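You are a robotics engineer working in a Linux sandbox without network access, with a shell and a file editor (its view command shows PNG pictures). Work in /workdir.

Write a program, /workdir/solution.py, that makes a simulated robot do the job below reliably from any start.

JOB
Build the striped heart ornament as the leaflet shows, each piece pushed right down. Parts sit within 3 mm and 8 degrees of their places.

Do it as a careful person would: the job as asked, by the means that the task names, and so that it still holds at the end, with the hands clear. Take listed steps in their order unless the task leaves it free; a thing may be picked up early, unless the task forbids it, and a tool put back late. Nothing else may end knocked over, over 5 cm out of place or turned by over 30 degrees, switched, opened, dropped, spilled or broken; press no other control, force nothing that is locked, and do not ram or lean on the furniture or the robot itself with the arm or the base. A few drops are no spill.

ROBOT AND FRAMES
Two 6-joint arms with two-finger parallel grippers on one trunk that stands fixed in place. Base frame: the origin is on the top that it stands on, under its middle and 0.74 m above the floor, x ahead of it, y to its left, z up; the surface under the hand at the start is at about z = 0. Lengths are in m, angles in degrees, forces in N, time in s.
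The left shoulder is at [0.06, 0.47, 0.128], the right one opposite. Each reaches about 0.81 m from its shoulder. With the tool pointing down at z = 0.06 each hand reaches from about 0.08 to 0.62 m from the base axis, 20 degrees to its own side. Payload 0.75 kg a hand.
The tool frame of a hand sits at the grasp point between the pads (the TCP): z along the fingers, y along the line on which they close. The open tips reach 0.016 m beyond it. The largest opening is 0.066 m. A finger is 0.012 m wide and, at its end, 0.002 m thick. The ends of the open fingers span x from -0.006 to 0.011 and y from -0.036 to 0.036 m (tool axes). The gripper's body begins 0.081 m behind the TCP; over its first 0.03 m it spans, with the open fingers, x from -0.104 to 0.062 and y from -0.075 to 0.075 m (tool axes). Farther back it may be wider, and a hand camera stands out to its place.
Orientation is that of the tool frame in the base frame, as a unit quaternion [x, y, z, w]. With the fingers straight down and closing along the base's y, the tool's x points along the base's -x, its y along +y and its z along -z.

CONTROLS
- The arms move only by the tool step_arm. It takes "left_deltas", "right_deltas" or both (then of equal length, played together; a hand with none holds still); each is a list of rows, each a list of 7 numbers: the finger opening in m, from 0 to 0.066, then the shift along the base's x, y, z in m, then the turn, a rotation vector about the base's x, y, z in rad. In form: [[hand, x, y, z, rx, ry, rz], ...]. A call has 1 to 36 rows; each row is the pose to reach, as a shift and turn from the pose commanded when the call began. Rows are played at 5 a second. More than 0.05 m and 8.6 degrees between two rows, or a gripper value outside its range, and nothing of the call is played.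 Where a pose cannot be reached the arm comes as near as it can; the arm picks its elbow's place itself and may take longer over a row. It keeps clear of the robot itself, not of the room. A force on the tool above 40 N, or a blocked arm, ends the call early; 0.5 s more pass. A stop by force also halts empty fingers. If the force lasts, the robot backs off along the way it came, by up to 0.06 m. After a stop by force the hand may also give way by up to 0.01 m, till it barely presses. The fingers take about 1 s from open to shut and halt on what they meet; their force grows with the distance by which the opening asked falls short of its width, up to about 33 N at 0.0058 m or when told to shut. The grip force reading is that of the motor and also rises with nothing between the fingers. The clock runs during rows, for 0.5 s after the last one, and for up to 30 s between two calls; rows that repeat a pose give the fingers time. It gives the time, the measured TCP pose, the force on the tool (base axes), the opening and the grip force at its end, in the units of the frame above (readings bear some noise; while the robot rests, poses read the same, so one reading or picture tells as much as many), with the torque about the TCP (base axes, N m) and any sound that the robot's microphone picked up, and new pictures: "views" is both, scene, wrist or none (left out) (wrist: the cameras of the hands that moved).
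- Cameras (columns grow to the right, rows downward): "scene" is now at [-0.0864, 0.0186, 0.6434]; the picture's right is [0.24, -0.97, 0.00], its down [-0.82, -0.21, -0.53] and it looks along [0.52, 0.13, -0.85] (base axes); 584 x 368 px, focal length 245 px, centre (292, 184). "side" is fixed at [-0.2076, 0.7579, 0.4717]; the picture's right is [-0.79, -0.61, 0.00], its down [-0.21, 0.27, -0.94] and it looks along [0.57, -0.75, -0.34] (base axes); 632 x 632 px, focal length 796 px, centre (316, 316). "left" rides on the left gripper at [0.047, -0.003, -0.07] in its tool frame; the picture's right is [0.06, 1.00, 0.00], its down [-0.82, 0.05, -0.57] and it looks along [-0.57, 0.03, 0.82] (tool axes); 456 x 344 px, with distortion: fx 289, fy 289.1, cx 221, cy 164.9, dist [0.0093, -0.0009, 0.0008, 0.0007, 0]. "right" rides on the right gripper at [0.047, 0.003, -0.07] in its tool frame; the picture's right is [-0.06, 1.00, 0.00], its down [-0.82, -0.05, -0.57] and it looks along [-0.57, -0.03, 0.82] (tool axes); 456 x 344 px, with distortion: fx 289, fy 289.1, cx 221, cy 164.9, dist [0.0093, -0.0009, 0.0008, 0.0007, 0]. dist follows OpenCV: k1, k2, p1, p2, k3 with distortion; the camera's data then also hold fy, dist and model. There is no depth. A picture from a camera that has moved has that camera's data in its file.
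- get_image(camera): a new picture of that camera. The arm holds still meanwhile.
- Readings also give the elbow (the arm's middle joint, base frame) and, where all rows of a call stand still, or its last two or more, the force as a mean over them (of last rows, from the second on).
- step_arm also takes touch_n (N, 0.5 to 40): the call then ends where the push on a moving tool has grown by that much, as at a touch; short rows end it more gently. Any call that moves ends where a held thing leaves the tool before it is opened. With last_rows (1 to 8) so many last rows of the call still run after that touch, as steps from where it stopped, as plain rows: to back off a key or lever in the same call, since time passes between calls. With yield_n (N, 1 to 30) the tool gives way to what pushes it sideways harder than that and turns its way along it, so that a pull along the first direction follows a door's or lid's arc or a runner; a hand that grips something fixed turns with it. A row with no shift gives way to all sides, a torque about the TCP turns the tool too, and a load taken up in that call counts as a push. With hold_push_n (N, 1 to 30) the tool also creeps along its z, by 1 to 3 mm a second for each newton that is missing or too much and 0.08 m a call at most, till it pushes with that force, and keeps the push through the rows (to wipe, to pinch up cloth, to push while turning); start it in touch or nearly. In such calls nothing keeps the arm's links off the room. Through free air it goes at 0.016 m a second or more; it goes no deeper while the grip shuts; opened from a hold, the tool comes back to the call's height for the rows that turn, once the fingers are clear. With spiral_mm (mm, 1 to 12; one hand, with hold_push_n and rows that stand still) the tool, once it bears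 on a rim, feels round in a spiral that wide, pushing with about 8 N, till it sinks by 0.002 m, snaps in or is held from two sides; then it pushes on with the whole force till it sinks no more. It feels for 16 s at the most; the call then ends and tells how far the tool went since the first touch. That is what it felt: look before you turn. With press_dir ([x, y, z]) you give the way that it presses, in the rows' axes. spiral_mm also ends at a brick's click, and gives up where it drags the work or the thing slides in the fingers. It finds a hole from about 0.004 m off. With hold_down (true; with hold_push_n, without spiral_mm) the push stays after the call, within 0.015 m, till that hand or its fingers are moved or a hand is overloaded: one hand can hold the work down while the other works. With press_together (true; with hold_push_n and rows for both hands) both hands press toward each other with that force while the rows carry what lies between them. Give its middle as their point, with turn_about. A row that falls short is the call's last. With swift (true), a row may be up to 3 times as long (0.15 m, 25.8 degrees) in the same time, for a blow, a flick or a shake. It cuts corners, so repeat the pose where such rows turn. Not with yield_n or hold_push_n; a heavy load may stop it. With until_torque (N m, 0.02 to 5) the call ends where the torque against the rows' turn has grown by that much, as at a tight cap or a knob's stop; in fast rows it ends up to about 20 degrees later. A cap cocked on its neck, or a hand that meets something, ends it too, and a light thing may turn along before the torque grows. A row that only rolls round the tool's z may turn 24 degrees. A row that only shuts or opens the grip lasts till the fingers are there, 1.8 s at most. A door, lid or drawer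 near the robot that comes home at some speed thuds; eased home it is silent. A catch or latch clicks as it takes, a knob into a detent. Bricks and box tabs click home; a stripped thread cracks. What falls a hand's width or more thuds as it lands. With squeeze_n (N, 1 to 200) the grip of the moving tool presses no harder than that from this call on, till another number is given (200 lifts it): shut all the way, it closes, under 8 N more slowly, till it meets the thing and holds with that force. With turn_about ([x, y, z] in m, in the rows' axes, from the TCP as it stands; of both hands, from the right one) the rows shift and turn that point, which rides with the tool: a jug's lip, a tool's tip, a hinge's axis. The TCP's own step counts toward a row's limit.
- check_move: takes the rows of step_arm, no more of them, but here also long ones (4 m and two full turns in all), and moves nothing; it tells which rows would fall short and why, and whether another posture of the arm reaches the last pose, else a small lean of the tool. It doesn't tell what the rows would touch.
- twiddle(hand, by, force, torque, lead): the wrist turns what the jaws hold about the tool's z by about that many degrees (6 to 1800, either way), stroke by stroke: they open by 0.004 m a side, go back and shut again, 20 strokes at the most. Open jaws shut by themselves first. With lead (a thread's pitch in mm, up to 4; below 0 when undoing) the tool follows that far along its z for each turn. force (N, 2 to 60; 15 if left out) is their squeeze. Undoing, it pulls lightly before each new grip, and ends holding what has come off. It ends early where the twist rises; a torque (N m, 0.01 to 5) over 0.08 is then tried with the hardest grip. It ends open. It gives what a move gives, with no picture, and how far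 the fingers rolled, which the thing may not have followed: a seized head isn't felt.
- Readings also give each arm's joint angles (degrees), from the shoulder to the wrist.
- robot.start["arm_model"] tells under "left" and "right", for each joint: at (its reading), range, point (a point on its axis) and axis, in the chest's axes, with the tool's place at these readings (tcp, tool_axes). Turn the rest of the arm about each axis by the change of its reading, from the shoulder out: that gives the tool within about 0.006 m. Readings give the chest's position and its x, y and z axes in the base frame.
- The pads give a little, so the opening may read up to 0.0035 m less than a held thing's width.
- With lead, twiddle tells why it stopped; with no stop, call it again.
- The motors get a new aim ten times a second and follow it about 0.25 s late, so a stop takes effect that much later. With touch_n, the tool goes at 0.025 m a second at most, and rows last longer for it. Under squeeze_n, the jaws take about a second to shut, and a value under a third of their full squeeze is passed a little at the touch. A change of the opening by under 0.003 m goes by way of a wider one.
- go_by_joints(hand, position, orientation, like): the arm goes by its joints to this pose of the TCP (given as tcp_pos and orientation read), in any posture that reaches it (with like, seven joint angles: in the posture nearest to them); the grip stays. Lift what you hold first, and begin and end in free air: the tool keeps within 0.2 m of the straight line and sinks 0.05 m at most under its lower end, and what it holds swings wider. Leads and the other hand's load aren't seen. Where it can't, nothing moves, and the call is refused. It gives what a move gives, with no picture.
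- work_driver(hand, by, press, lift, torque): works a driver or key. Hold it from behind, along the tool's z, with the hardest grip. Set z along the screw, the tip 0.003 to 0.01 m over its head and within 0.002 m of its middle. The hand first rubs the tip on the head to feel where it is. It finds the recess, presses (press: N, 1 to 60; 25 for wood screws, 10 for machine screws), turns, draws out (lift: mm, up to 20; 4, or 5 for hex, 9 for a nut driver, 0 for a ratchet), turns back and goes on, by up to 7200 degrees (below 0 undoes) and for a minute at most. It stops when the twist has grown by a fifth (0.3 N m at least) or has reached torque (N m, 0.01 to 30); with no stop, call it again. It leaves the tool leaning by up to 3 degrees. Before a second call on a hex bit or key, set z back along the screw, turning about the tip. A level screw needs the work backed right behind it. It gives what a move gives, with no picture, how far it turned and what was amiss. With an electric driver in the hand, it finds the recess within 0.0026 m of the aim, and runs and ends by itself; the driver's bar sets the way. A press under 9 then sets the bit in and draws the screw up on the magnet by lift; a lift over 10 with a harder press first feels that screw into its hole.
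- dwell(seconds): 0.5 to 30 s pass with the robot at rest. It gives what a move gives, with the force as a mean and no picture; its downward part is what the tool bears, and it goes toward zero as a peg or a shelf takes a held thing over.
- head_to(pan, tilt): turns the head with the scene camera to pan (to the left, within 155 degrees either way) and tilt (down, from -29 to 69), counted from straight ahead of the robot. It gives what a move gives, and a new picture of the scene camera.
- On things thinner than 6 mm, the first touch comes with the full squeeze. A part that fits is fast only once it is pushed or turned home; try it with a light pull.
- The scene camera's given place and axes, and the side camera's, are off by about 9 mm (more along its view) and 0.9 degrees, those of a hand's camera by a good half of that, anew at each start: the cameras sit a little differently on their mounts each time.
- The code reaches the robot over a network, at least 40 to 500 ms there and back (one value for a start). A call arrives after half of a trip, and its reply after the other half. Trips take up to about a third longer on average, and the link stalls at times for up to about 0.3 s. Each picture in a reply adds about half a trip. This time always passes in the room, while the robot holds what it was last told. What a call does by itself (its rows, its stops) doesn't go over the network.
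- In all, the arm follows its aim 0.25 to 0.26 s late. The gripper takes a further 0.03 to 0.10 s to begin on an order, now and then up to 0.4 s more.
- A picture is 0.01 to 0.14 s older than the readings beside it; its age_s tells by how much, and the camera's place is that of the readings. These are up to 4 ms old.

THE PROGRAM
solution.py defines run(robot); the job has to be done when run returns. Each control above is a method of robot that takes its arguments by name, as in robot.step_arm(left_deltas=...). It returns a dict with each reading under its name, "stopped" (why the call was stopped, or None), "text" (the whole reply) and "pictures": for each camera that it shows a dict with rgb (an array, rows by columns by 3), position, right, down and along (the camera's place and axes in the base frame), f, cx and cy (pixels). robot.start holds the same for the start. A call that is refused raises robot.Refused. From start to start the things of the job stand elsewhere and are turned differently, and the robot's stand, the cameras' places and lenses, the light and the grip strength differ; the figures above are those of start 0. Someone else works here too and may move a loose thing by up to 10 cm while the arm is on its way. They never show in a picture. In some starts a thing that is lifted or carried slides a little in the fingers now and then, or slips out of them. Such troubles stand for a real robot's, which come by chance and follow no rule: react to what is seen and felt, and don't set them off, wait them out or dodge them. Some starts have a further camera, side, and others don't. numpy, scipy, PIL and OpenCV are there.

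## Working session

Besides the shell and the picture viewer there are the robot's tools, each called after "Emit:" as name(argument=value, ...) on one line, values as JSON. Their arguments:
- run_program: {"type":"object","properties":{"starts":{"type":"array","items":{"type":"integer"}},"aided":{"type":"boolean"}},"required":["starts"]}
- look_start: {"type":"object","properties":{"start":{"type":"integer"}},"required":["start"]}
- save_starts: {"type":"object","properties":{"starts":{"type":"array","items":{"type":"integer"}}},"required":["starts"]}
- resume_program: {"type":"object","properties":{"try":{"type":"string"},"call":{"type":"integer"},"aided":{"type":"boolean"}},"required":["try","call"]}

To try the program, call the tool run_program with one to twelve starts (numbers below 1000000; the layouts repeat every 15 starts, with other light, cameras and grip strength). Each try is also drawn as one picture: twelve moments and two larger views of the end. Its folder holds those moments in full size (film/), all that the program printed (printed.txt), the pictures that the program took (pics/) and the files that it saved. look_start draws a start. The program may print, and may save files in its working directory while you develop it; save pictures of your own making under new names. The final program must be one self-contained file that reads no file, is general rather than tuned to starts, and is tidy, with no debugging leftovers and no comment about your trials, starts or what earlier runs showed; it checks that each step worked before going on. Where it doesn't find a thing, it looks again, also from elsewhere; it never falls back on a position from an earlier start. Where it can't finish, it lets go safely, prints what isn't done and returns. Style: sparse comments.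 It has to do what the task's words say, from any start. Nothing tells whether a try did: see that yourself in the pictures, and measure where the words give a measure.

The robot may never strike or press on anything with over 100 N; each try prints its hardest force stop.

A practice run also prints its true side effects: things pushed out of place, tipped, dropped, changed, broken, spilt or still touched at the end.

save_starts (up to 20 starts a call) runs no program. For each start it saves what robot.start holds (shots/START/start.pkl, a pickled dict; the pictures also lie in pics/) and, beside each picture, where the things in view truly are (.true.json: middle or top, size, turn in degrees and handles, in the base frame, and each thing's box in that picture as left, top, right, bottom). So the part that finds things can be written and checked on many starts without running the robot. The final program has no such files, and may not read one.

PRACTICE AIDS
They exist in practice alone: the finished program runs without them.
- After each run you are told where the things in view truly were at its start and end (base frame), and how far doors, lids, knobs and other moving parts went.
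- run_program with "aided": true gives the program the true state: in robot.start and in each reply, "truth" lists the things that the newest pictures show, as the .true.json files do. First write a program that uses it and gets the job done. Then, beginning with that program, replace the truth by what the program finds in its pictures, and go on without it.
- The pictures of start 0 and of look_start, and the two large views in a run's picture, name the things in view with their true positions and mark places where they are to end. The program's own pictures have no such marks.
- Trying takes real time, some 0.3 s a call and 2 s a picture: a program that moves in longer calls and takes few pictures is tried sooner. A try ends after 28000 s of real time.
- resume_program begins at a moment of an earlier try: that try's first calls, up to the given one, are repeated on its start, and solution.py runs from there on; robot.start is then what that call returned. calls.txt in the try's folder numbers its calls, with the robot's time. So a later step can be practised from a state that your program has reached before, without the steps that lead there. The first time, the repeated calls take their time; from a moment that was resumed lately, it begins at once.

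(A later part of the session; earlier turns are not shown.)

```bash
cd /workdir; cat src/d_world.py src/e_room.py
```

```text
# ---------------------------------------------------------------- estimate

ARM_SPREAD = np.r_[np.array([0.7, 0.7, 0.7, 2.5, 2.5, 2.5]) * DEG,      # joint zeros
                   np.array([0.01, 0.15, 0.2, 0.6, 0.6, 0.6]) * DEG,    # sag for each N m
                   np.array([0.01, 0.1, 0.1, 0.2, 0.2, 0.5]) * DEG,     # play
                   spread(8, 8, 5, 0.7, 0.7, 0.7)]                      # foot
SLACK_SPREAD = np.array([0.03, 0.03, 0.03, 0.08, 0.08, 0.15]) * DEG
MOUNT_SPREAD = spread(3, 3, 6, 0.4, 0.4, 0.5)
LOOSE = spread(5, 5, 5, 4, 7, 5)
FLAT = spread(6, 6, 0.1, 0.05, 0.05, 5)
BENCH = np.array([[0.0, -0.52], [0.62, 0.52]])

Sighting = namedtuple("Sighting", "count share worst")
Fit = namedtuple("Fit", "states cov sightings")


def quality(sighting):
    return (sighting.share + sighting.worst) / 2


class Thing:
    """Something with a shape and a pose: in the base frame, or in the frame of the hand that has it."""

    def __init__(self, name, shape, colour=None, tracked=True):
        self.name, self.shape, self.colour, self.tracked = name, shape, colour, tracked
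        self.pose = self.hand = self.origin = None
        self.lost = False


class World:
    """An iterated Kalman filter over the things' poses and the errors of the arms and cameras."""

    def __init__(self, things, start):
        self.things, self.surveyed = things, False
        self.readings = {hand: Reading(hand, read_tool(start, hand), start[hand + "_width"]) for hand in HANDS}
        self.read_mounts = {}
        self.spreads = {"slack": SLACK_SPREAD, ("mount", "scene"): 2 * MOUNT_SPREAD}
        for hand in HANDS:
            self.spreads.update({("arm", hand): ARM_SPREAD, ("mount", hand): MOUNT_SPREAD})
        self.spreads.update({thing: LOOSE for thing in things})
        ends = np.cumsum([len(s) for s in self.spreads.values()])
        self.slots = {key: slice(end - len(s), end) for (key, s), end in zip(self.spreads.items(), ends)}
        self.forget_errors()

    def forget_errors(self):
        self.cov = np.diag(np.concatenate(list(self.spreads.values())) ** 2)
        self.mean = np.zeros(len(self.cov))

    def take(self, reply):
        """Takes in the readings of a reply and returns its views."""
        pictures = {name: p for name, p in reply.get("pictures", {}).items() if ("mount", name) in self.slots}
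        for hand in HANDS:
            before = self.readings[hand]
            tool = read_tool(reply, hand) if hand + "_tcp_pos" in reply else before.tool
            if hand in pictures:
                # a camera's place is read more finely than the tool's
                camera = read_camera(pictures[hand])
                tool = camera @ inv(self.read_mounts.setdefault(hand, inv(tool) @ camera))
            self.readings[hand] = Reading(hand, tool, reply.get(hand + "_width", before.opening), before)
        return [View(name, picture, dict(self.readings)) for name, picture in pictures.items()]

    def mount(self, hand):
        return self.read_mounts[hand] @ nudge(self.mean[self.slots["mount", hand]])

    def loosen(self, key, deviations, about=np.eye(4)):
        A = adjoint(about) * deviations
        self.cov[self.slots[key], self.slots[key]] += A @ A.T

    def put(self, thing, pose, deviations, about=np.eye(4), hand=None):
        thing.pose, thing.hand, thing.lost = pose, hand, False
        self.spreads[thing] = deviations
        self.cov[self.slots[thing], :] = self.cov[:, self.slots[thing]] = 0
        self.loosen(thing, deviations, about)

    def lose(self, thing):
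        thing.pose, thing.hand, thing.lost = self.pose(thing), None, True

    def put_on(self, thing, support, relative, deviations, about=np.eye(4)):
        """Places a thing relative to another, so that it shares that one's error."""
        self.put(thing, support.pose @ relative, deviations, about=about)
        F = np.eye(len(self.mean))
        F[self.slots[thing], self.slots[support]] = adjoint(inv(relative))
        self.cov = F @ self.cov @ F.T

    def true_tool(self, reading, x, slack=0):
        """Where the tool is for the state x, and the twists by which the state moves it."""
        points, axes, torque = reading.screws
        arm, shoulder = self.slots["arm", reading.hand], SHOULDER[reading.hand]
        gains = np.array([np.ones(6), torque, np.tanh(torque / 0.02)])
        errors = (gains * x[arm][:18].reshape(3, 6)).sum(0) + reading.slack + slack * x[self.slots["slack"]]
        T = shoulder @ nudge(x[arm][18:]) @ inv(shoulder)
        for point, axis, error in zip(points, axes, errors):
            T = T @ nudge(np.r_[point, axis * error]) @ shift(*-point)
        screws, J = np.c_[np.cross(points, axes), axes].T, np.zeros((6, len(x)))
        J[:, self.slots["slack"]] = slack * screws
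        J[:, arm] = np.hstack([screws * gain for gain in gains] + [adjoint(shoulder)])
        return T @ reading.tool, J

    def tool(self, hand):
        return self.true_tool(self.readings[hand], self.mean)[0]

    def as_read(self, hand, T):
        """What the motors read when the tool truly has the pose T."""
        read = T
        for _ in range(3):
            read = read @ inv(self.true_tool(Reading(hand, read, 0, self.readings[hand]), self.mean)[0]) @ T
        return read

    def pose(self, thing):
        return self.tool(thing.hand) @ thing.pose if thing.hand else thing.pose

    def known(self):
        return [thing for thing in self.things if thing.pose is not None]

    def tracked(self):
        return [thing for thing in self.known() if thing.tracked and not thing.lost]

    def layout(self, view, x):
        """Poses and their derivatives for the hands, the camera and the things."""
        frames = {hand: self.true_tool(view.readings[hand], x, hand == view.camera) for hand in HANDS}
        frames[None] = np.eye(4), np.zeros((6, len(x)))

        def riding(hand, pose, key):
            T, J = frames[hand][0] @ pose @ nudge(x[self.slots[key]]), frames[hand][1].copy()
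            J[:, self.slots[key]] = adjoint(T)
            return T, J

        hand = view.camera if view.camera in HANDS else None
        frames["camera"] = riding(hand, self.read_mounts[hand] if hand else view.read, ("mount", view.camera))
        frames.update({thing: riding(thing.hand, thing.pose, thing) for thing in self.known()})
        return frames

    def camera(self, view):
        return self.layout(view, self.mean)["camera"][0]

    def mask(self, view, things=()):
        """Marks where the arms and some things are in a picture."""
        frames = self.layout(view, self.mean)
        solids = [part for thing in things for part in thing.shape.at(frames[thing][0])]
        for hand, reading in view.readings.items():
            parts = hand_solids(frames[hand][0], reading.opening)
            solids += parts[:2] if hand == view.camera else parts + limb_solids(hand, reading.q)
        view.cover([(solid, inv(frames["camera"][0]) @ T) for solid, T in solids], 2)
        return view.covered

    def outline(self, view, thing, frames):
        eye, screens, backdrops = inv(frames["camera"][0]), [], []
        for other in self.known():
            if other is not thing and other.shape is not BOARD:
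                alike = other.colour == thing.colour and thing.colour in PAINTS
                (backdrops if alike else screens).extend(other.shape.at(eye @ frames[other][0]))
        return view.outline(thing.shape, eye @ frames[thing][0], screens, backdrops)

    def measure(self, view, line, colour, A, reach):
        """Seeks an outline's edges as far off as its doubt asks for, but within reach."""
        p = line.points
        pull = np.c_[line.normals, -(line.normals * p[:, :2]).sum(1) / p[:, 2]] * view.focal[0] / p[:, 2:]
        rows = np.c_[pull, np.cross(p, pull)]
        doubt = np.sqrt(((rows @ (A @ self.cov @ A.T)) * rows).sum(1))
        span = np.minimum(reach, 2.5 + 3 * np.maximum(doubt, np.median(doubt)))
        seek = view.colour_steps if colour and span.max() > 6 else view.edge_steps
        moves, found = seek(line, colour, span[:, None])
        shared = np.bincount(line.stretch, found)[line.stretch]
        bias = 0.06 + (0.08 * MM * view.focal[0] / p[:, 2]) ** 2 + (line.sliver / 2) ** 2
        return rows, moves, found / (0.15 + shared * bias) / np.maximum(1, span / 3) ** 2, span

    def solve(self, views, subjects, reach=60.0, trust=1.0, guess=None):
        """Fits the state, with a slack for each view; subjects gives (outline, colour, derivative)."""
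        size, count = len(self.mean), len(views)
        places = {view: np.r_[size + 6 * k:size + 6 * k + 6, 6:size] for k, view in enumerate(views)}
        torques = np.array([view.readings.get(view.camera, view.readings["left"]).screws[2] for view in views])
        slack = (SLACK_SPREAD * (1 + 1.5 * (np.abs(torques) < 0.03))).ravel()
        mean = np.r_[self.mean, np.zeros(6 * count)]
        prior = np.diag(np.r_[np.zeros(size), slack ** -2])
        prior[:size, :size] = np.linalg.inv(self.cov)
        x, finishing = mean if guess is None else np.r_[guess, np.zeros(6 * count)], 2
        while finishing:
            terms = []
            for view, place in places.items():
                frames = self.layout(view, x[place])
                camera, camera_J = frames["camera"]
                for line, colour, J in subjects(view, frames):
                    if len(line.points) >= 4:
                        A = adjoint(inv(camera)) @ (J - camera_J)
                        used = A.any(0)
                        terms.append((place[used], A[:, used], *self.measure(view, line, colour, A, reach)))
            step = np.zeros(len(x))
            for sharpness in (1, 3, 4):
                information, gradient = prior.copy(), prior @ (mean - x)
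                for used, A, rows, moves, weights, span in terms:
                    weights = trust * weights / (1 + ((moves - rows @ (A @ step[used])) * sharpness / span) ** 2)
                    information[np.ix_(used, used)] += A.T @ (rows.T @ (rows * weights[:, None])) @ A
                    gradient[used] += A.T @ (rows.T @ (weights * moves))
                step = np.linalg.solve(information, gradient)
            x = x + step
            reach = max(2, 0.7 * max([term[-1].max() for term in terms], default=0))
            finishing -= reach == 2
        cov = np.linalg.inv(information)[:size, :size]
        return {view: x[place] for view, place in places.items()}, (cov + cov.T) / 2

    def fit(self, views, things, **options):
        """The best state for some views, and how much of each thing's outline bears it out."""
        def subjects(view, frames):
            return [(self.outline(view, thing, frames), thing.colour, frames[thing][1]) for thing in things]

        for view in views:
            self.mask(view)
        states, cov = self.solve(views, subjects, **options)
        return Fit(states, cov, self.sightings(states, things))

    def sightings(self, states, things):
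        sums = {thing: np.zeros(3) for thing in things}
        for view, x in states.items():
            frames = self.layout(view, x)
            for thing in things:
                line = self.outline(view, thing, frames)
                if len(line.points) >= 4:
                    sums[thing] += len(line.points) * np.r_[1, view.confirms(line, thing.colour)]
        return {thing: Sighting(total[0], *total[1:] / max(1, total[0])) for thing, total in sums.items()}

    def accept(self, states, cov, _=None):
        for view, x in states.items():
            if view.camera in HANDS:
                view.readings[view.camera].slack += x[self.slots["slack"]]
        for thing in self.known():
            thing.pose = thing.pose @ nudge(x[self.slots[thing]])
        self.mean, self.cov = x.copy(), cov
        for key in self.things + ["slack"]:
            self.mean[self.slots[key]] = 0

    def see_fingers(self, view):
        def fingers(view, frames):
            tool, J = frames[view.camera]
            T, half = inv(frames["camera"][0]) @ tool, view.readings[view.camera].opening / 2
            return [(view.outline(shape, T @ shift(y=side * half)), "black", J) for side, shape in FINGERS.items()]

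        view.cover([], 0)
        self.accept(*self.solve([view], fingers))

    def see(self, views, things=None, **options):
        """Updates the estimate from the things that some views bear out."""
        first = fit = self.fit(views, things or self.tracked(), **options)
        agreeing = [thing for thing, sighting in fit.sightings.items() if sighting.share > 0.55 or not sighting.count]
        if len(agreeing) < len(fit.sightings):
            fit = self.fit(views, agreeing, **options)
        self.accept(*fit)
        return first.sightings | fit.sightings

    def choose(self, views, thing, poses, deviations, about=np.eye(4), favour=0):
        """Fits a thing from each of some poses and keeps the best fit, which with a favour may be the present one."""
        def trial(reach, bonus=0):
            fit = self.fit(views, [thing], reach=reach)
            sighting = fit.sightings[thing]
            merit = quality(sighting) * sighting.count / (sighting.count + 8 * len(views))
            return merit + bonus, thing.pose @ nudge(fit.states[views[0]][self.slots[thing]]), self.cov.copy()

        trials = [trial(5, favour)] if favour else []
        for pose, reach in itertools.product(poses, (5, 30)):
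            self.put(thing, pose, deviations, about, thing.hand)
            trials.append(trial(reach))
        _, thing.pose, self.cov = max(trials, key=lambda result: result[0])
        return self.see(views, [thing], reach=3)[thing]

    def recalibrate(self, finger_views, views):
        """Fits everything afresh to all views at once."""
        guess = self.mean
        self.forget_errors()
        for view in finger_views + views:
            for reading in view.readings.values():
                reading.slack[:] = 0
        for view in finger_views:
            self.see_fingers(view)
        fit = self.fit(views, self.tracked(), guess=guess, reach=12)
        good = [thing for thing, sighting in fit.sightings.items() if sighting.share > 0.7]
        self.accept(*(self.fit(views, good, guess=guess, reach=12) if 2 < len(good) < len(fit.sightings) else fit))
        return fit.sightings

    def slides(self, views, thing, gripped):
        """The likeliest poses of a held thing that may have slid or swung from where it was gripped."""
        tools = {view: inv(self.camera(view)) @ self.tool(thing.hand) for view in views}
        shifts = box(np.arange(-24, 25), [0], np.arange(-24, 25)) * 0.7 * MM
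        found = []
        for swing in np.arange(-24, 25, 3):
            pose = PAD @ turn("y", swing) @ inv(PAD) @ gripped
            agreeing, seen = sum(view.agreement(view.outline(thing.shape, T @ pose), thing.colour, shifts @ T[:3, :3].T)
                                 for view, T in tools.items())
            pads = apply(inv(pose), PAD[:3, 3] - shifts)
            pinched = np.any([solid.apart(pads) < 5 * MM for solid in thing.shape.solids], 0)
            scores = pinched + agreeing / (seen + 0.1) - 3 * norm(shifts, axis=1) - 0.002 * abs(swing)
            found.append((scores.max(), shift(*shifts[scores.argmax()]) @ pose))
        return [pose for _, pose in sorted(found, key=lambda pair: -pair[0])[:3]]

    def ground(self, points):
        """The height of the bench, the board or the base under some points."""
        heights = np.zeros(len(points))
        for thing in self.known():
            if thing.shape in (BOARD, BASE):
                solid = thing.shape.solids[0]
                over = solid.apart(apply(inv(thing.pose), points) * [1, 1, 0] + solid.centre) < 0
                heights = np.maximum(heights, over * apply(thing.pose, solid.corners)[:, 2].max())
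        return heights

    def search(self, views, thing, stances, area=BENCH, grounded=False, step=2 * MM):
        """Slides a thing over the bench in each stance; gives the best (score, pose), well apart."""
        for view in views:
            self.mask(view, [other for other in self.known() if other is not thing and not other.lost
                             and other.shape not in (BOARD, BASE) and thing.tracked])
        eyes = {view: inv(self.camera(view)) for view in views}
        lifts = np.array([0.03 * round(T[2, 3] / 0.03 - 0.5) + 0.015 for T in stances])
        cells = box(np.arange(-10, 11), np.arange(-10, 11), [0]) * step
        hints = {view: view.hints(thing.colour) if thing.tracked else np.ones_like(view.light) for view in views}

        def scores(lines, shifts, points):
            agreeing, seen = sum(view.agreement(Outline(*[column[::1 + len(column) // points] for column in line]),
                                                thing.colour, shifts @ eyes[view][:3, :3].T) for view, line in lines)
            return agreeing / (seen + 0.3 * len(views) ** 0.5)

        found, tiles = [], box(*[np.arange(low + 10 * step, high + 10 * step, 21 * step) for low, high in area.T], [0])
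        for tile, lift in itertools.product(tiles, set(lifts)):
            likely, votes, cells[:, 2] = {}, 0, grounded * self.ground(tile + cells)
            for view, eye in eyes.items():
                pixels = view.project(apply(eye, tile + cells + [0, 0, lift]))
                likely[view] = view.shows(pixels) & (sample(hints[view], pixels[None])[0] > 0.5)
                votes += 3 * likely[view] - view.shows(pixels)
            shifts = cells[votes > 0]
            for stance in np.array(stances)[lifts == lift] if len(shifts) else ():
                lines = [(view, view.outline(thing.shape, eye @ shift(*tile) @ stance, clip=False))
                         for view, eye in eyes.items() if likely[view].any()]
                short = shifts[np.argsort(-scores(lines, shifts, 30))[:12]]
                final = scores(lines, short, 200)
                found.append((final.max(), shift(*tile + short[final.argmax()]) @ stance))
        best = []
        for score, pose in sorted(found, key=lambda pair: -pair[0]):
            if len(best) < 5 and all(distance(pose, other) > 0.03 for _, other in best):
                best.append((score, pose))
        return best


def surroundings(points, margin):
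    return np.clip([points[:, :2].min(0) - margin, points[:, :2].max(0) + margin], *BENCH)


def stances(shape, rests, floors, step, around=None):
    """The different ways in which a shape can lie over the origin."""
    poses = []
    for rest in rests:
        period = next(a for a in (30, 90, 180, 360)
                      if any(angle_between(turn("z", a) @ rest, rest @ twin) < 1 for twin in shape.twins))
        angles = np.arange(0, period, step) if period > 30 else [0]
        if around is not None:
            angles = around + step * np.arange(-3, 4)
        poses += [shift(z=floor - shape.foot(rest)) @ turn("z", a) @ rest for a in angles for floor in floors]
    return poses
# ---------------------------------------------------------------- free room and routes

WIDE = 0.066
AMPLE = 0.025
CHANCE = np.random.default_rng(0)
PARKED = {hand: shift(0.27, 0.5 * SIDE[hand], 0.27) @ turn("z", 30 * SIDE[hand]) @ turn("y", 180) for hand in HANDS}
TRUNK = [Solid(oval(58, 58, 0, 12), oval(58, 58, 90, 12)),
         Solid(oval(28, 28, 80, 8), oval(28, 28, 650, 8) - [100, 0, 0]),
         *[Solid(*[oval(r, r, z, 12) + [60, y, 0] for r, z in ((105, 0), (75, 160))]) for y in (-470, 470)]]
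FLOOR = Solid(box((-500, 1000), (-1000, 1000), (-100, 9)))
UNSEEN = Solid(box([0], (-250, 250), (-100, 175)), box((270, 1000), (-460, 460), (-100, 175)))
OUTSKIRTS = [Solid(box(xs, side * np.array(ys), (-100, top))) for side in (1, -1)
             for xs, ys, top in (((-500, 1000), (360, 1000), 55), ((540, 1000), (480, 1000), 260),
                                 ((-500, 1000), (645, 1000), 1000))]


class Obstacles:
    def __init__(self, solids):
        self.planes = [solid.planes @ inv(T) for solid, T in solids]
        self.stack = np.concatenate(self.planes)
        self.starts = np.cumsum([0] + [len(planes) for planes in self.planes[:-1]])

    def gap(self, solids, least=AMPLE):
        for solid, T in solids:
            stack = self.stack @ T
            apart = np.maximum.reduceat((solid.corners @ stack[:, :3].T).min(0) + stack[:, 3], self.starts)
            for k in np.flatnonzero(apart < least):
                planes = self.planes[k] @ T
                least = min(least, (solid.skin @ planes[:, :3].T + planes[:, 3]).max(1).min())
        return least


class Room:
    """The room in which one hand may move."""

    def __init__(self, world, hand, without=(), planned=(), other_parked=False):
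        self.hand, self.zeros = hand, world.mean[world.slots["arm", hand]][:6] / DEG
        other = OTHER[hand]
        tool = PARKED[other] if other_parked else world.tool(other)
        solids = [(solid, np.eye(4)) for solid in TRUNK] + list(planned)
        solids += hand_solids(tool, world.readings[other].opening) + limb_solids(other, joints_for(other, tool))
        for thing in world.known():
            if thing.hand != hand and thing not in without and thing.shape is not BOARD:
                solids += thing.shape.at(world.pose(thing))
        self.things = Obstacles(solids)
        self.ground = Obstacles([(solid, np.eye(4)) for solid in OUTSKIRTS + [FLOOR if world.surveyed else UNSEEN]])

    def reaches(self, T, margin=0):
        q = joints_for(self.hand, T)
        return min(joint_margin(q), joint_margin(q - self.zeros)) > margin

    def gap(self, T, opening, load=(), low=False):
        """The hand's clearance, up to AMPLE; if low, its fingers and load may come down to the bench."""
        return self.posture_gap(joints_for(self.hand, T), opening, load, low) if self.reaches(T) else -1.0

    def posture_gap(self, q, opening, load=(), low=False):
        T = tool_at(self.hand, q)
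        upper_arm, forearm = limb_solids(self.hand, q)
        parts = [(solid, T @ U) for solid, U in load] + hand_solids(T, opening) + [forearm]
        return self.things.gap(parts, self.ground.gap(parts[len(load) + 2 if low else 0:] + [upper_arm]))

    def route(self, start, goal, opening, load=(), widening=0.1, wanted=AMPLE):
        """The postures of the shortest way found between two tool poses that widens from its ends, or None."""
        ends = [joints_for(self.hand, T) for T in (start, goal)]
        tight = [(self.posture_gap(q, opening, load) - 2 * MM, T) for q, T in zip(ends, (start, goal))]

        def clear(q):
            T = tool_at(self.hand, q)
            need = min([wanted] + [gap + max(widening, -10 * gap) * distance(T, end) for gap, end in tight])
            return self.posture_gap(q, opening, load) >= need

        def length(a, b):
            return norm((a - b) * [1, 1, 1, 0.4, 0.5, 0.25])

        stops = [start, goal, PARKED[self.hand]] + [tool_at(self.hand, q) for q in np.linspace(*ends, 5)[1:-1]]
        vias = [shift(z=z) @ T for T in stops for z in (0.04, 0.09, 0.15, 0.22)] + [T @ shift(z=-0.07) for T in stops]
        vias += [shift(*CHANCE.uniform([-0.15, -0.2, 0], [0.15, 0.2, 0.25])) @ T for T in stops * 10]
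        nodes = ends + list(filter(clear, [joints_for(self.hand, T) for T in vias if self.reaches(T, 5)]))
        queue, reached = [(0, 0, (0, 0))], set()
        while queue:
            _, way, path = heapq.heappop(queue)
            a, b = nodes[path[-2]], nodes[path[-1]]
            if path[-1] in reached or not all(map(clear, np.linspace(a, b, int(length(a, b) / 2) + 2)[1:-1])):
                continue
            if path[-1] == 1:
                return [nodes[k] for k in path[1:]]
            reached.add(path[-1])
            for k, q in enumerate(nodes):
                further = way + length(b, q) + 5
                heapq.heappush(queue, (further + length(q, ends[1]), further, path + (k,)))
        return None


def viewpoints(mount, point, reach):
    """Tool poses that show a point just beyond the fingertips."""
    sight = unit(np.array([0, -0.2, 1]))
    back = inv(shift(*apply(mount, reach * sight)))
    return [shift(*point) @ turn("z", azimuth) @ turn("y", 180 + tilt) @ back
            for azimuth in range(0, 360, 15) for tilt in (-15, 0, 20, 40, 55, 65)]
```

```bash
cd /workdir; cat src/g_pieces.py; cat dev/replay.py dev/build.py dev/trk.py
```

```text
# ---------------------------------------------------------------- pieces and ways to hold them

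Grip = namedtuple("Grip", "pose width")
Pick = namedtuple("Pick", "hand twin grip opening way")
Goal = namedtuple("Goal", "cost seat twin")
Meeting = namedtuple("Meeting", "place twin grip")
TILTS = (-45, -30, -15, 0, 10, 20, 30, 40, 50, 60)
PLAY = 0.02
LIFT = 0.028


class Piece(Thing):
    """A part of the ornament. It slides down over its support, or into it, by its stroke to a seat on the base."""

    def __init__(self, name, shape, colour, height, stroke, support, grips, places=(0,)):
        super().__init__(name, shape, colour)
        self.seats = [shift(x * MM, 0, height * MM) for x in places]
        self.stroke, self.support = stroke * MM, support
        self.seat = self.width = self.gripped = None
        self.lifts, self.detours, self.balked, self.accessible = 0, 0, False, False
        self.sole = np.array([0, 0, shape.foot(np.eye(4))])
        own = Obstacles(shape.at(np.eye(4)))
        self.grips = [grip for grip in grips if own.gap(hand_solids(grip.pose, grip.width + 9 * MM)) > 4 * MM]


def grips(width, pads, faces=(0,), tilts=TILTS):
    """The wrist leans towards the piece's x by the tilt, with the camera on top."""
    return [Grip(turn("x", face) @ shift(x * MM, 0, z * MM) @ turn("y", 180 + tilt) @ inv(PAD), width * MM)
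            for face in faces for x, z in pads for tilt in tilts]


def make_pieces(base):
    dowel = Piece("dowel", dowel_shape(), None, 74.5, 22, base,
                  grips(12, [(-2, 0), (-2, 45), (3.5, 0), (3.5, 45)], tilts=(50, 60, 72, 90, 108)))
    pieces = [dowel, Piece("spool", spool_shape(), None, 33, 139, dowel,
                           grips(32, [(-4, 12)], tilts=(0, 25, 48, 50, 52, 56, 70, 90)))]
    widths = (26, 70, 110, 142, 162, 168)
    for k, colour in enumerate(("purple", "blue", "white", "teal", "pink")):
        bottom, top = widths[k:k + 2]
        ways = grips(22, [(0, 2.5), (12, 2.5), (min(45, 0.28 * top), 2.5)])
        ways += grips(22, [(0, 1), (min(30, 0.4 * bottom), 1)], [180])
        ways += grips(23, [(min(x, 0.4 * bottom), 1.5) for x in (0, 12, 30)], [90, 270])
        pieces.append(Piece(f"{colour} slat", slat_shape(bottom, top, colour == "pink"), colour,
                            61.5 + 23 * k, 105 - 23 * k, dowel, ways))
    ways = grips(22, [(0, 0), (12, 0), (22, -2)]) + grips(22, [(0, 6), (20, 8)], [180])
    ways += grips(40, [(0, 1.5)], [90, 270])
    return pieces + [Piece(f"{which} red lobe", lobe_shape(), "red", 185, 12, pieces[-1], ways, (-42.3, 42.3))
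                     for which in ("first", "second")]


def free_seats(world, piece):
    taken = [other.seat for other in world.things if isinstance(other, Piece) and other.seat is not None]
    return [seat for seat in piece.seats if all(distance(seat, other) > MM for other in taken)]


def tightness(gap):
    return (max(0.018 - gap, 0) / 0.005) ** 2 + (max(0.008 - gap, 0) / MM) ** 2 if gap > 2.5 * MM else np.inf


def awkwardness(grasp):
    """How badly a tool pose, in the frame of the upright piece, suits putting it in."""
    pad, tilt = (grasp @ PAD)[:3, 3], np.arctan2(grasp[2, 0], -grasp[2, 2]) / DEG
    if abs(grasp[2, 1]) > 0.2 or not 5 < tilt < 78 or norm(pad[:2]) > 0.027:
        return np.inf
    return (max(30 - tilt, 0) / 12) ** 2 + tilt / 40 + (norm(pad) / 0.018) ** 2


class Planner:
    """Finds ways to get one piece to its seat: at once, or by way of a free spot or of the other hand."""

    def __init__(self, world, piece, base, board, built=()):
        self.world, self.piece, self.base, self.board = world, piece, base, board
        planned = [part for other in built for seat in other.seats for part in other.shape.at(base.pose @ seat)]
        self.rooms = {hand: Room(world, hand, [piece, *built], planned, other_parked=True) for hand in HANDS}
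        self.bench = Obstacles([(FLOOR, shift(z=-BOARD_TOP))] + BOARD.at(board.pose))
        self.upright = [twin for twin in piece.shape.twins if twin[2, 2] > 0.5]
        self.seats = free_seats(world, piece)

    @cached_property
    def when_due(self):
        """The planner for the time when the earlier pieces are in."""
        earlier = self.world.things[:self.world.things.index(self.piece)]
        built = [other for other in earlier if isinstance(other, Piece) and other.seat is None]
        return Planner(self.world, self.piece, self.base, self.board, built) if built else self

    def goal(self, hand, grip, margin=3):
        room, best = self.rooms[hand], Goal(np.inf, None, None)
        awkward = awkwardness(grip.pose)
        for seat, twin in itertools.product(self.seats, self.upright):
            down = self.base.pose @ seat @ twin @ grip.pose
            way = [shift(z=z) @ down for z in np.linspace(0, self.piece.stroke + 0.03, 4)]
            if awkward < best.cost and all(room.reaches(T, margin) for T in way):
                q = joints_for(hand, down)
                cost = awkward + tightness(min(room.gap(T, grip.width + 0.03, low=True) for T in way))
                cost += (max(65 - q[2], 0) / 15) ** 2 + (max(35 - q[4], q[4] - 90, 0) / 15) ** 2
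                best = min(best, Goal(cost, seat, twin), key=lambda goal: goal.cost)
        return best

    @cached_property
    def goal_costs(self):
        swings = [PAD @ turn("y", angle) @ inv(PAD) for angle in (-3, 3)]
        return {hand: [max(self.goal(hand, Grip(grip.pose @ swing, grip.width)).cost for swing in swings)
                       for grip in self.piece.grips] for hand in HANDS}

    def access(self, hand, grip, pose, lift=LIFT):
        """The cost of gripping the piece where it has this pose, the opening for it, and the shifts that lead away."""
        room, T, best = self.rooms[hand], pose @ grip.pose, (np.inf, None, None)
        if T[2, 2] > -0.3 or not room.reaches(T, 3):
            return best
        load, own = self.piece.shape.at(inv(grip.pose)), Obstacles(self.piece.shape.at(pose))
        resting = min(room.things.gap(self.piece.shape.at(pose)) - MM, 8 * MM)
        outward = unit((pose - self.base.pose)[:3, 3] * [1, 1, 0])
        for opening, direction in itertools.product((PLAY, 0.6 * PLAY), ([0, 0, 1], -T[:3, 2], outward + [0, 0, 1])):
            extra, opening = 2 * (opening < PLAY), grip.width + opening
            if best[0] <= extra or self.bench.gap(hand_solids(T, opening)[:2]) < 0:
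                continue
            way = [np.array([0, 0, lift]) + share * 0.08 * unit(np.array(direction)) for share in (0, 0.33, 0.67, 1)]
            cost = extra + tightness(room.gap(T, opening, low=True))
            for U in [shift(*step) @ T for step in way]:
                if cost < best[0]:
                    free = room.things.gap([(solid, U @ V) for solid, V in load]) > resting
                    cost = max(cost, extra + tightness(room.gap(U, opening, low=True))) if free else np.inf
            steps = np.r_[np.linspace(0, way[0], 4), np.linspace(way[0], way[-1], 9)]
            if cost < best[0] and all(own.gap(hand_solids(shift(*step) @ T, opening)) > 4 * MM for step in steps):
                best = cost, opening, (way[0], way[-1])
        return best

    def pick(self, lift=LIFT, pull=(0, 0, 0)):
        """The cost and plan of the best grip; the more often the piece was lifted in vain, the more they vary."""
        options, pose = [], shift(*pull) @ self.piece.pose
        for hand, twin in itertools.product(HANDS, self.piece.shape.twins):
            for grip, goal_cost in zip(self.piece.grips, self.goal_costs[hand]):
                T = pose @ twin @ grip.pose
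                if T[2, 2] < -0.3 and self.rooms[hand].reaches(T, 3):
                    upright = grip.pose[2, 2] < -0.4
                    detour = (8 if upright else 13) + (goal_cost == np.inf) + 5 * self.piece.detours
                    onward = min(goal_cost, detour + norm((grip.pose @ PAD)[:3, 3]) / 0.05)
                    onward += (max(60 - joints_for(hand, T)[2], 0) / 20) ** 2
                    onward += CHANCE.uniform(0, max(self.piece.lifts - 1, 0))
                    options.append((onward, not upright and goal_cost == np.inf, hand, twin, grip))
        best, least = None, np.inf
        for onward, handed_over, hand, twin, grip in sorted(options, key=lambda option: option[0]):
            if onward < least:
                cost, opening, way = self.access(hand, grip, pose @ twin, lift)
                if handed_over and cost + onward < least:
                    cost += self.meeting(hand, grip)[0]
                if cost + onward < least:
                    best, least = Pick(hand, twin, grip, opening, way), cost + onward
        return least, best

    def pulls(self):
        """The shifts by which the piece can slide, and their costs: pulled crosswise, it may roll over."""
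        shape, pose, things = self.piece.shape, self.piece.pose, self.rooms["left"].things
        for pull in np.r_[oval(0.05, 0.05, 0, 12), oval(0.09, 0.09, 0, 24)]:
            way = [shape.at(shift(*share * pull) @ pose) for share in np.linspace(0, 1, 7)]
            free = all(min(map(gap, way)) > min(gap(way[0]), 0) - 2 * MM for gap in (things.gap, self.bench.gap))
            if free and not np.ptp(self.world.ground(pose[:3, 3] + [0 * pull, 1.2 * pull])):
                crosswise = norm(np.cross(unit(pose[:3, :3] @ shape.long_axis), unit(pull)))
                yield min(self.pick(pull=pull)[0], 60) / 3 + 8 * crosswise ** 2 + CHANCE.uniform(0, 2), pull

    def touches(self):
        """Tool poses with the fingertips on top of the piece, and their costs."""
        shape, pose = self.piece.shape, self.piece.pose
        skin = apply(pose, np.concatenate([solid.skin for solid in shape.solids]))
        for share, azimuth, tilt in itertools.product((0, -0.3, 0.3, -0.6, 0.6), range(0, 360, 15), (0, 20, 40)):
            x, y, _ = apply(pose, share * shape.long_axis)
            top = shift(x, y, skin[norm(skin[:, :2] - [x, y], axis=1) < 0.012, 2].max())
            yield 12 * share ** 2 + tilt / 20, top @ turn("z", azimuth) @ turn("y", 180 + tilt) @ inv(TIP)

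    def drag(self):
        """For a piece that cannot be gripped: how to set the fingertips on it, and the pull that frees it."""
        pulls, opening, up = list(self.pulls()), self.piece.grips[0].width - 0.011, np.array([0, 0, LIFT])
        best, least = None, np.inf
        for hand, (extra, T) in itertools.product(HANDS, self.touches()):
            way = up, up - 0.08 * T[:3, 2]
            for cost, pull in pulls if self.rooms[hand].gap(T, opening, low=True) > 3 * MM else ():
                if cost + extra < least:
                    steps = [step + share * pull for step in (0 * up, *way) for share in (0, 0.5, 1)]
                    cost += tightness(min(self.rooms[hand].gap(shift(*step) @ T, opening, low=True) for step in steps))
                if cost + extra < least:
                    plan = Pick(hand, np.eye(4), Grip(inv(self.piece.pose) @ T, opening), opening, way)
                    best, least = (plan, pull), cost + extra
        return best

    def spot(self, hand, grip, rests):
        """A pose on the board in which to leave the piece for a better grip, and the way there."""
        shape, here = self.piece.shape, self.world.pose(self.piece)
        lying = [rest @ twin for rest in rests for twin in shape.twins if (rest @ twin @ grip.pose)[2, 2] < -0.3]
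        if not lying:
            return None
        rest = min(lying, key=lambda T: (T @ grip.pose)[2, 2])
        onward = sorted(((cost, taker, other) for taker, costs in self.when_due.goal_costs.items()
                         for other, cost in zip(self.piece.grips, costs)), key=lambda option: option[0])
        grid = itertools.product(np.linspace(-0.3, 0.3, 16), np.linspace(-0.1, 0.1, 6), range(0, 360, 30))
        poses = [shift(x, y, BOARD_TOP - shape.foot(rest)) @ turn("z", angle) @ rest for x, y, angle in grid]
        poses = [self.board.pose @ T for T in poses if (np.abs(apply(T, shape.corners)[:, :2]) < [0.32, 0.14]).all()]
        best, least = None, np.inf
        for tried, T in enumerate(sorted(poses, key=lambda T: distance(T, here) + angle_between(T, here) * MM)):
            if least > 0.5 + tried / 150 and self.rooms[hand].things.gap(shape.at(T)) > 0.015:
                cost, opening, way = self.access(hand, grip, shift(z=3 * MM) @ T)
                if cost < least and rest[2, 2] > 0.5:
                    further = min(least - cost, 20)
                    for (goal_cost, taker, other), twin in itertools.product(onward, self.upright):
                        extra = goal_cost - onward[0][0]
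                        if extra < further:
                            further = min(further, extra + self.when_due.access(taker, other, T @ twin)[0])
                    cost += further + 0.1
                if cost < least:
                    best, least = (T, opening, way), cost
        return best

    def meeting(self, giver, grip):
        """The cost of handing the piece over, where to hold it for that, and the taker's grip."""
        taker, load = OTHER[giver], self.piece.shape.at(inv(grip.pose))
        giving = Obstacles([part for back, play in ((0, 0), (0, 0.012), (0.02, 0.012), (0.05, 0.012))
                            for part in hand_solids(grip.pose @ shift(z=-back), grip.width + play)])
        options = []
        for twin in self.piece.shape.twins:
            for other, goal_cost in zip(self.piece.grips, self.goal_costs[taker]):
                if other.pose[2, 2] < -0.4 and other.pose[2, 0] > 0.3:
                    gap = min(giving.gap(hand_solids(twin @ other.pose @ shift(z=-back), other.width + play))
                              for back, play in ((0, 0), (0, PLAY), (0.025, PLAY)))
                    options.append((tightness(gap) + min(goal_cost, 7), twin, other))
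        places = [shift(x, y, z) @ turn("z", yaw) @ turn("y", pitch) @ turn("x", roll)
                  for z in (0.16, 0.24, 0.34) for x, y in ((0.3, 0.12), (0.3, -0.12), (0.17, 0), (0.3, 0))
                  for pitch in (0, -30, 30) for yaw in (90, -90) for roll in range(0, 360, 30)]
        for cost, twin, other in sorted(options, key=lambda option: option[0])[:6]:
            for T in places if cost < np.inf else ():
                tools = {giver: T @ grip.pose, taker: T @ twin @ other.pose}
                ways = [(hand, U @ shift(z=-back)) for hand, U in tools.items() for back in (0, 0.07)]
                if (all(self.rooms[hand].reaches(U, 6) for hand, U in ways)
                        and all(self.rooms[hand].gap(U, WIDE) >= AMPLE for hand, U in ways)
                        and self.rooms[giver].gap(tools[giver], WIDE, load) >= AMPLE and arms_apart(tools)):
                    return cost, Meeting(T, twin, other)
        return np.inf, None


def arms_apart(tools):
    limbs = {hand: limb_solids(hand, joints_for(hand, T)) for hand, T in tools.items()}
    return all(Obstacles(limbs[OTHER[hand]]).gap(limbs[hand] + hand_solids(T, WIDE)) >= AMPLE
               for hand, T in tools.items())
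"""python3 replay.py RUN [n1 n2 ...]: replays a run's replies through the present code; draws the fits after those calls -> v/m.png; log in dev/log.txt"""
from dbg import *
import sol
exec(open('/workdir/dev/log.py').read(),sol.__dict__)
def load(run):
    f=open(glob.glob(f'/workdir/runs/*{run}/log.pkl')[0],'rb');L=[]
    try:
        while True: L.append(pickle.load(f))
    except (EOFError,pickle.UnpicklingError): pass
    files={c:sorted(glob.glob(f'/workdir/runs/*{run}/pics/*_{c}.png'),key=lambda f:int(os.path.basename(f).split('_')[0])) for c in ('left','right','scene','side')}
    for _,_,r in L:
        for c in r['pictures']: r['pictures'][c]=Lazy(r['pictures'][c],file=files[c].pop(0))
    return L
class Lazy(dict):
    def __missing__(s,k):
        assert k=='rgb';return cv2.imread(s['file'])[...,::-1]
def pic(f): return Lazy(json.load(open(f[:-3]+'json')),file=f)
class FromPics:
    replay=True
    class Refused(Exception): pass
    def __init__(s,run,stop):
        s.start=pickle.load(open(f"/workdir/shots/{run.split('start')[1]}/start.pkl",'rb'));s.n=0;s.stop=stop
        s.files=sorted(glob.glob(f'/workdir/runs/*{run}/pics/*.png'));s.files=[f for f in s.files if '/000_' not in f]
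    def next(s,c):
        f=s.files.pop(0)
        if c not in f: raise Done(s.n)
        return {'pictures':{c:pic(f)},'stopped':None,'left_force':[0],'right_force':[0]}
    def tick(s):
        s.n+=1
        if s.n>s.stop: raise Done(s.n)
    def head_to(s,**k): s.tick();return s.next('scene')
    def get_image(s,camera): s.tick();return s.next(camera)
    def step_arm(s,views,**k):
        from scipy.spatial.transform import Rotation as Ro
        s.tick();(key,rows),=k.items();h=key.split('_')[0];row=rows[-1];T=sol.DEV['b'].world.readings[h].tool
        r=s.next(h) if views!='none' else {'stopped':None,h+'_force':[0]}
        cur=[p for p in sol.DEV['b'].pieces if p.seat is None][:1]
        r[h+'_tcp_pos']=T[:3,3]+row[1:4];r[h+'_orientation']=(Ro.from_rotvec(row[4:])*Ro.from_matrix(T[:3,:3])).as_quat();r[h+'_width']=row[0] or {'dowel':.011,'spool':.0288}.get(cur[0].name,.0213)
        return r
class Done(BaseException): pass
class Replay:
    """lenient: keeps in step by the grips"""
    replay=True
    class Refused(Exception): pass
    def __init__(s,L,stop): s.L=L;s.start=L[0][2];s.n=0;s.stop=stop;s.prev=None;s.stall=0
    def key(s,m,kw):
        for k in kw:
            if 'deltas' in k: return k,kw[k][0][0]==0
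        return m,
    def go(s,n):
        if n>=len(s.L) or n>s.stop: raise Done(n)
        s.n=n;s.stall=0;return s.L[n][2]
    def stay(s,r):
        s.stall+=1
        if s.stall>25: raise Done('stalled',s.n)
        return r
    def last_pic(s,c):
        n=s.n
        while c not in s.L[n][2]['pictures']:
            if s.L[n][0]!='get_image': return None
            n-=1
        return {'pictures':{c:s.L[n][2]['pictures'][c]},'truth':s.L[n][2].get('truth')}
    def get_image(s,camera):
        n=s.n+1
        while n<len(s.L) and s.L[n][0]=='get_image':
            if camera in s.L[n][2]['pictures']: return s.go(n)
            n+=1
        return s.stay(s.last_pic(camera) or {'pictures':{}})
    def head_to(s,**kw): return s.go(s.n+1)
    def step_arm(s,**kw):
        key=s.key('step_arm',kw);prev,s.prev=s.prev,key;want=kw['views']!='none'
        steps=[n for n in range(s.n+1,len(s.L)) if s.L[n][0]=='step_arm']
        if not steps: raise Done(s.n)
        for n in steps[:1 if key==prev and not want else 3 if key==prev else 25]:
            if s.key(*s.L[n][:2])==key and (s.L[n][2]['pictures'] or not want): return s.go(n)
        n=s.n
        while s.L[n][0]!='step_arm': n-=1
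        if want and not s.L[n][2]['pictures']: raise Done('no picture',s.n)
        return s.stay(s.L[n][2])
def cached(run):
    path=f'/tmp/search_{run}.pkl';C=pickle.load(open(path,'rb')) if os.path.exists(path) and not os.environ.get('FRESH') else {};g=World.search
    def f(s,views,thing,st,area=BENCH,gr=False):
        key=(sol.DEV['r'].n,thing.name,len(st),st[0].round(2).tobytes(),(area*50).round().tobytes())
        if key not in C: C[key]=g(s,views,thing,st,area,gr);pickle.dump(C,open(path,'wb'))
        return C[key]
    World.search=f
def play(run,stop,hook):
    cached(run);sol.DEV['hook']=hook
    try: sol.run(Replay(load(run),stop) if glob.glob(f'/workdir/runs/*{run}/log.pkl') else FromPics(run,stop))
    except Done as e: print('replay ended at',e)
if __name__=='__main__':
    N=list(map(int,sys.argv[2:]));ims=[];k=float(os.environ.get('K',1.3))
    def hook(w,views,r,opt):
        n=sol.DEV['r'].n
        if n in N and (not opt or os.environ.get('ALL')):
            for v in views[:2]:
                if v.camera!='scene': ims.append(draw(w,v,k,label=str(n)))
                else: ims.append(draw(w,v,2*k)[int(2*k*60):int(2*k*232),int(2*k*170):int(2*k*398)])
    play(sys.argv[1],max(N,default=1e9),hook)
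    if ims: mont(ims,'/workdir/v/m.png',int(4.1/k))
import glob,sys
src='\n\n'.join(open(f).read() for f in sorted(glob.glob('/workdir/src/*.py')))
open('/workdir/dev/sol.py','w').write(src)
if len(sys.argv)>1:
    open('/workdir/solution.py','w').write(src+''.join('\n\n'+open(f'/workdir/dev/{n}.py').read() for n in sys.argv[1:] if n!='final'))
from replay import *
L=load(sys.argv[1]);last={}
for n,(m,kw,r) in enumerate(L):
    for t in r.get('truth') or []:
        if any(k in t['name'] for k in sys.argv[4:]):
            c=np.array(t['centre'])*1e3-[310,35,0]
            if norm(c-last.get(t['name'],1e9))>15:
                last[t['name']]=c
                if int(sys.argv[2])<=n<=int(sys.argv[3]): print(n,t['name'],c,t['tilt'])
```

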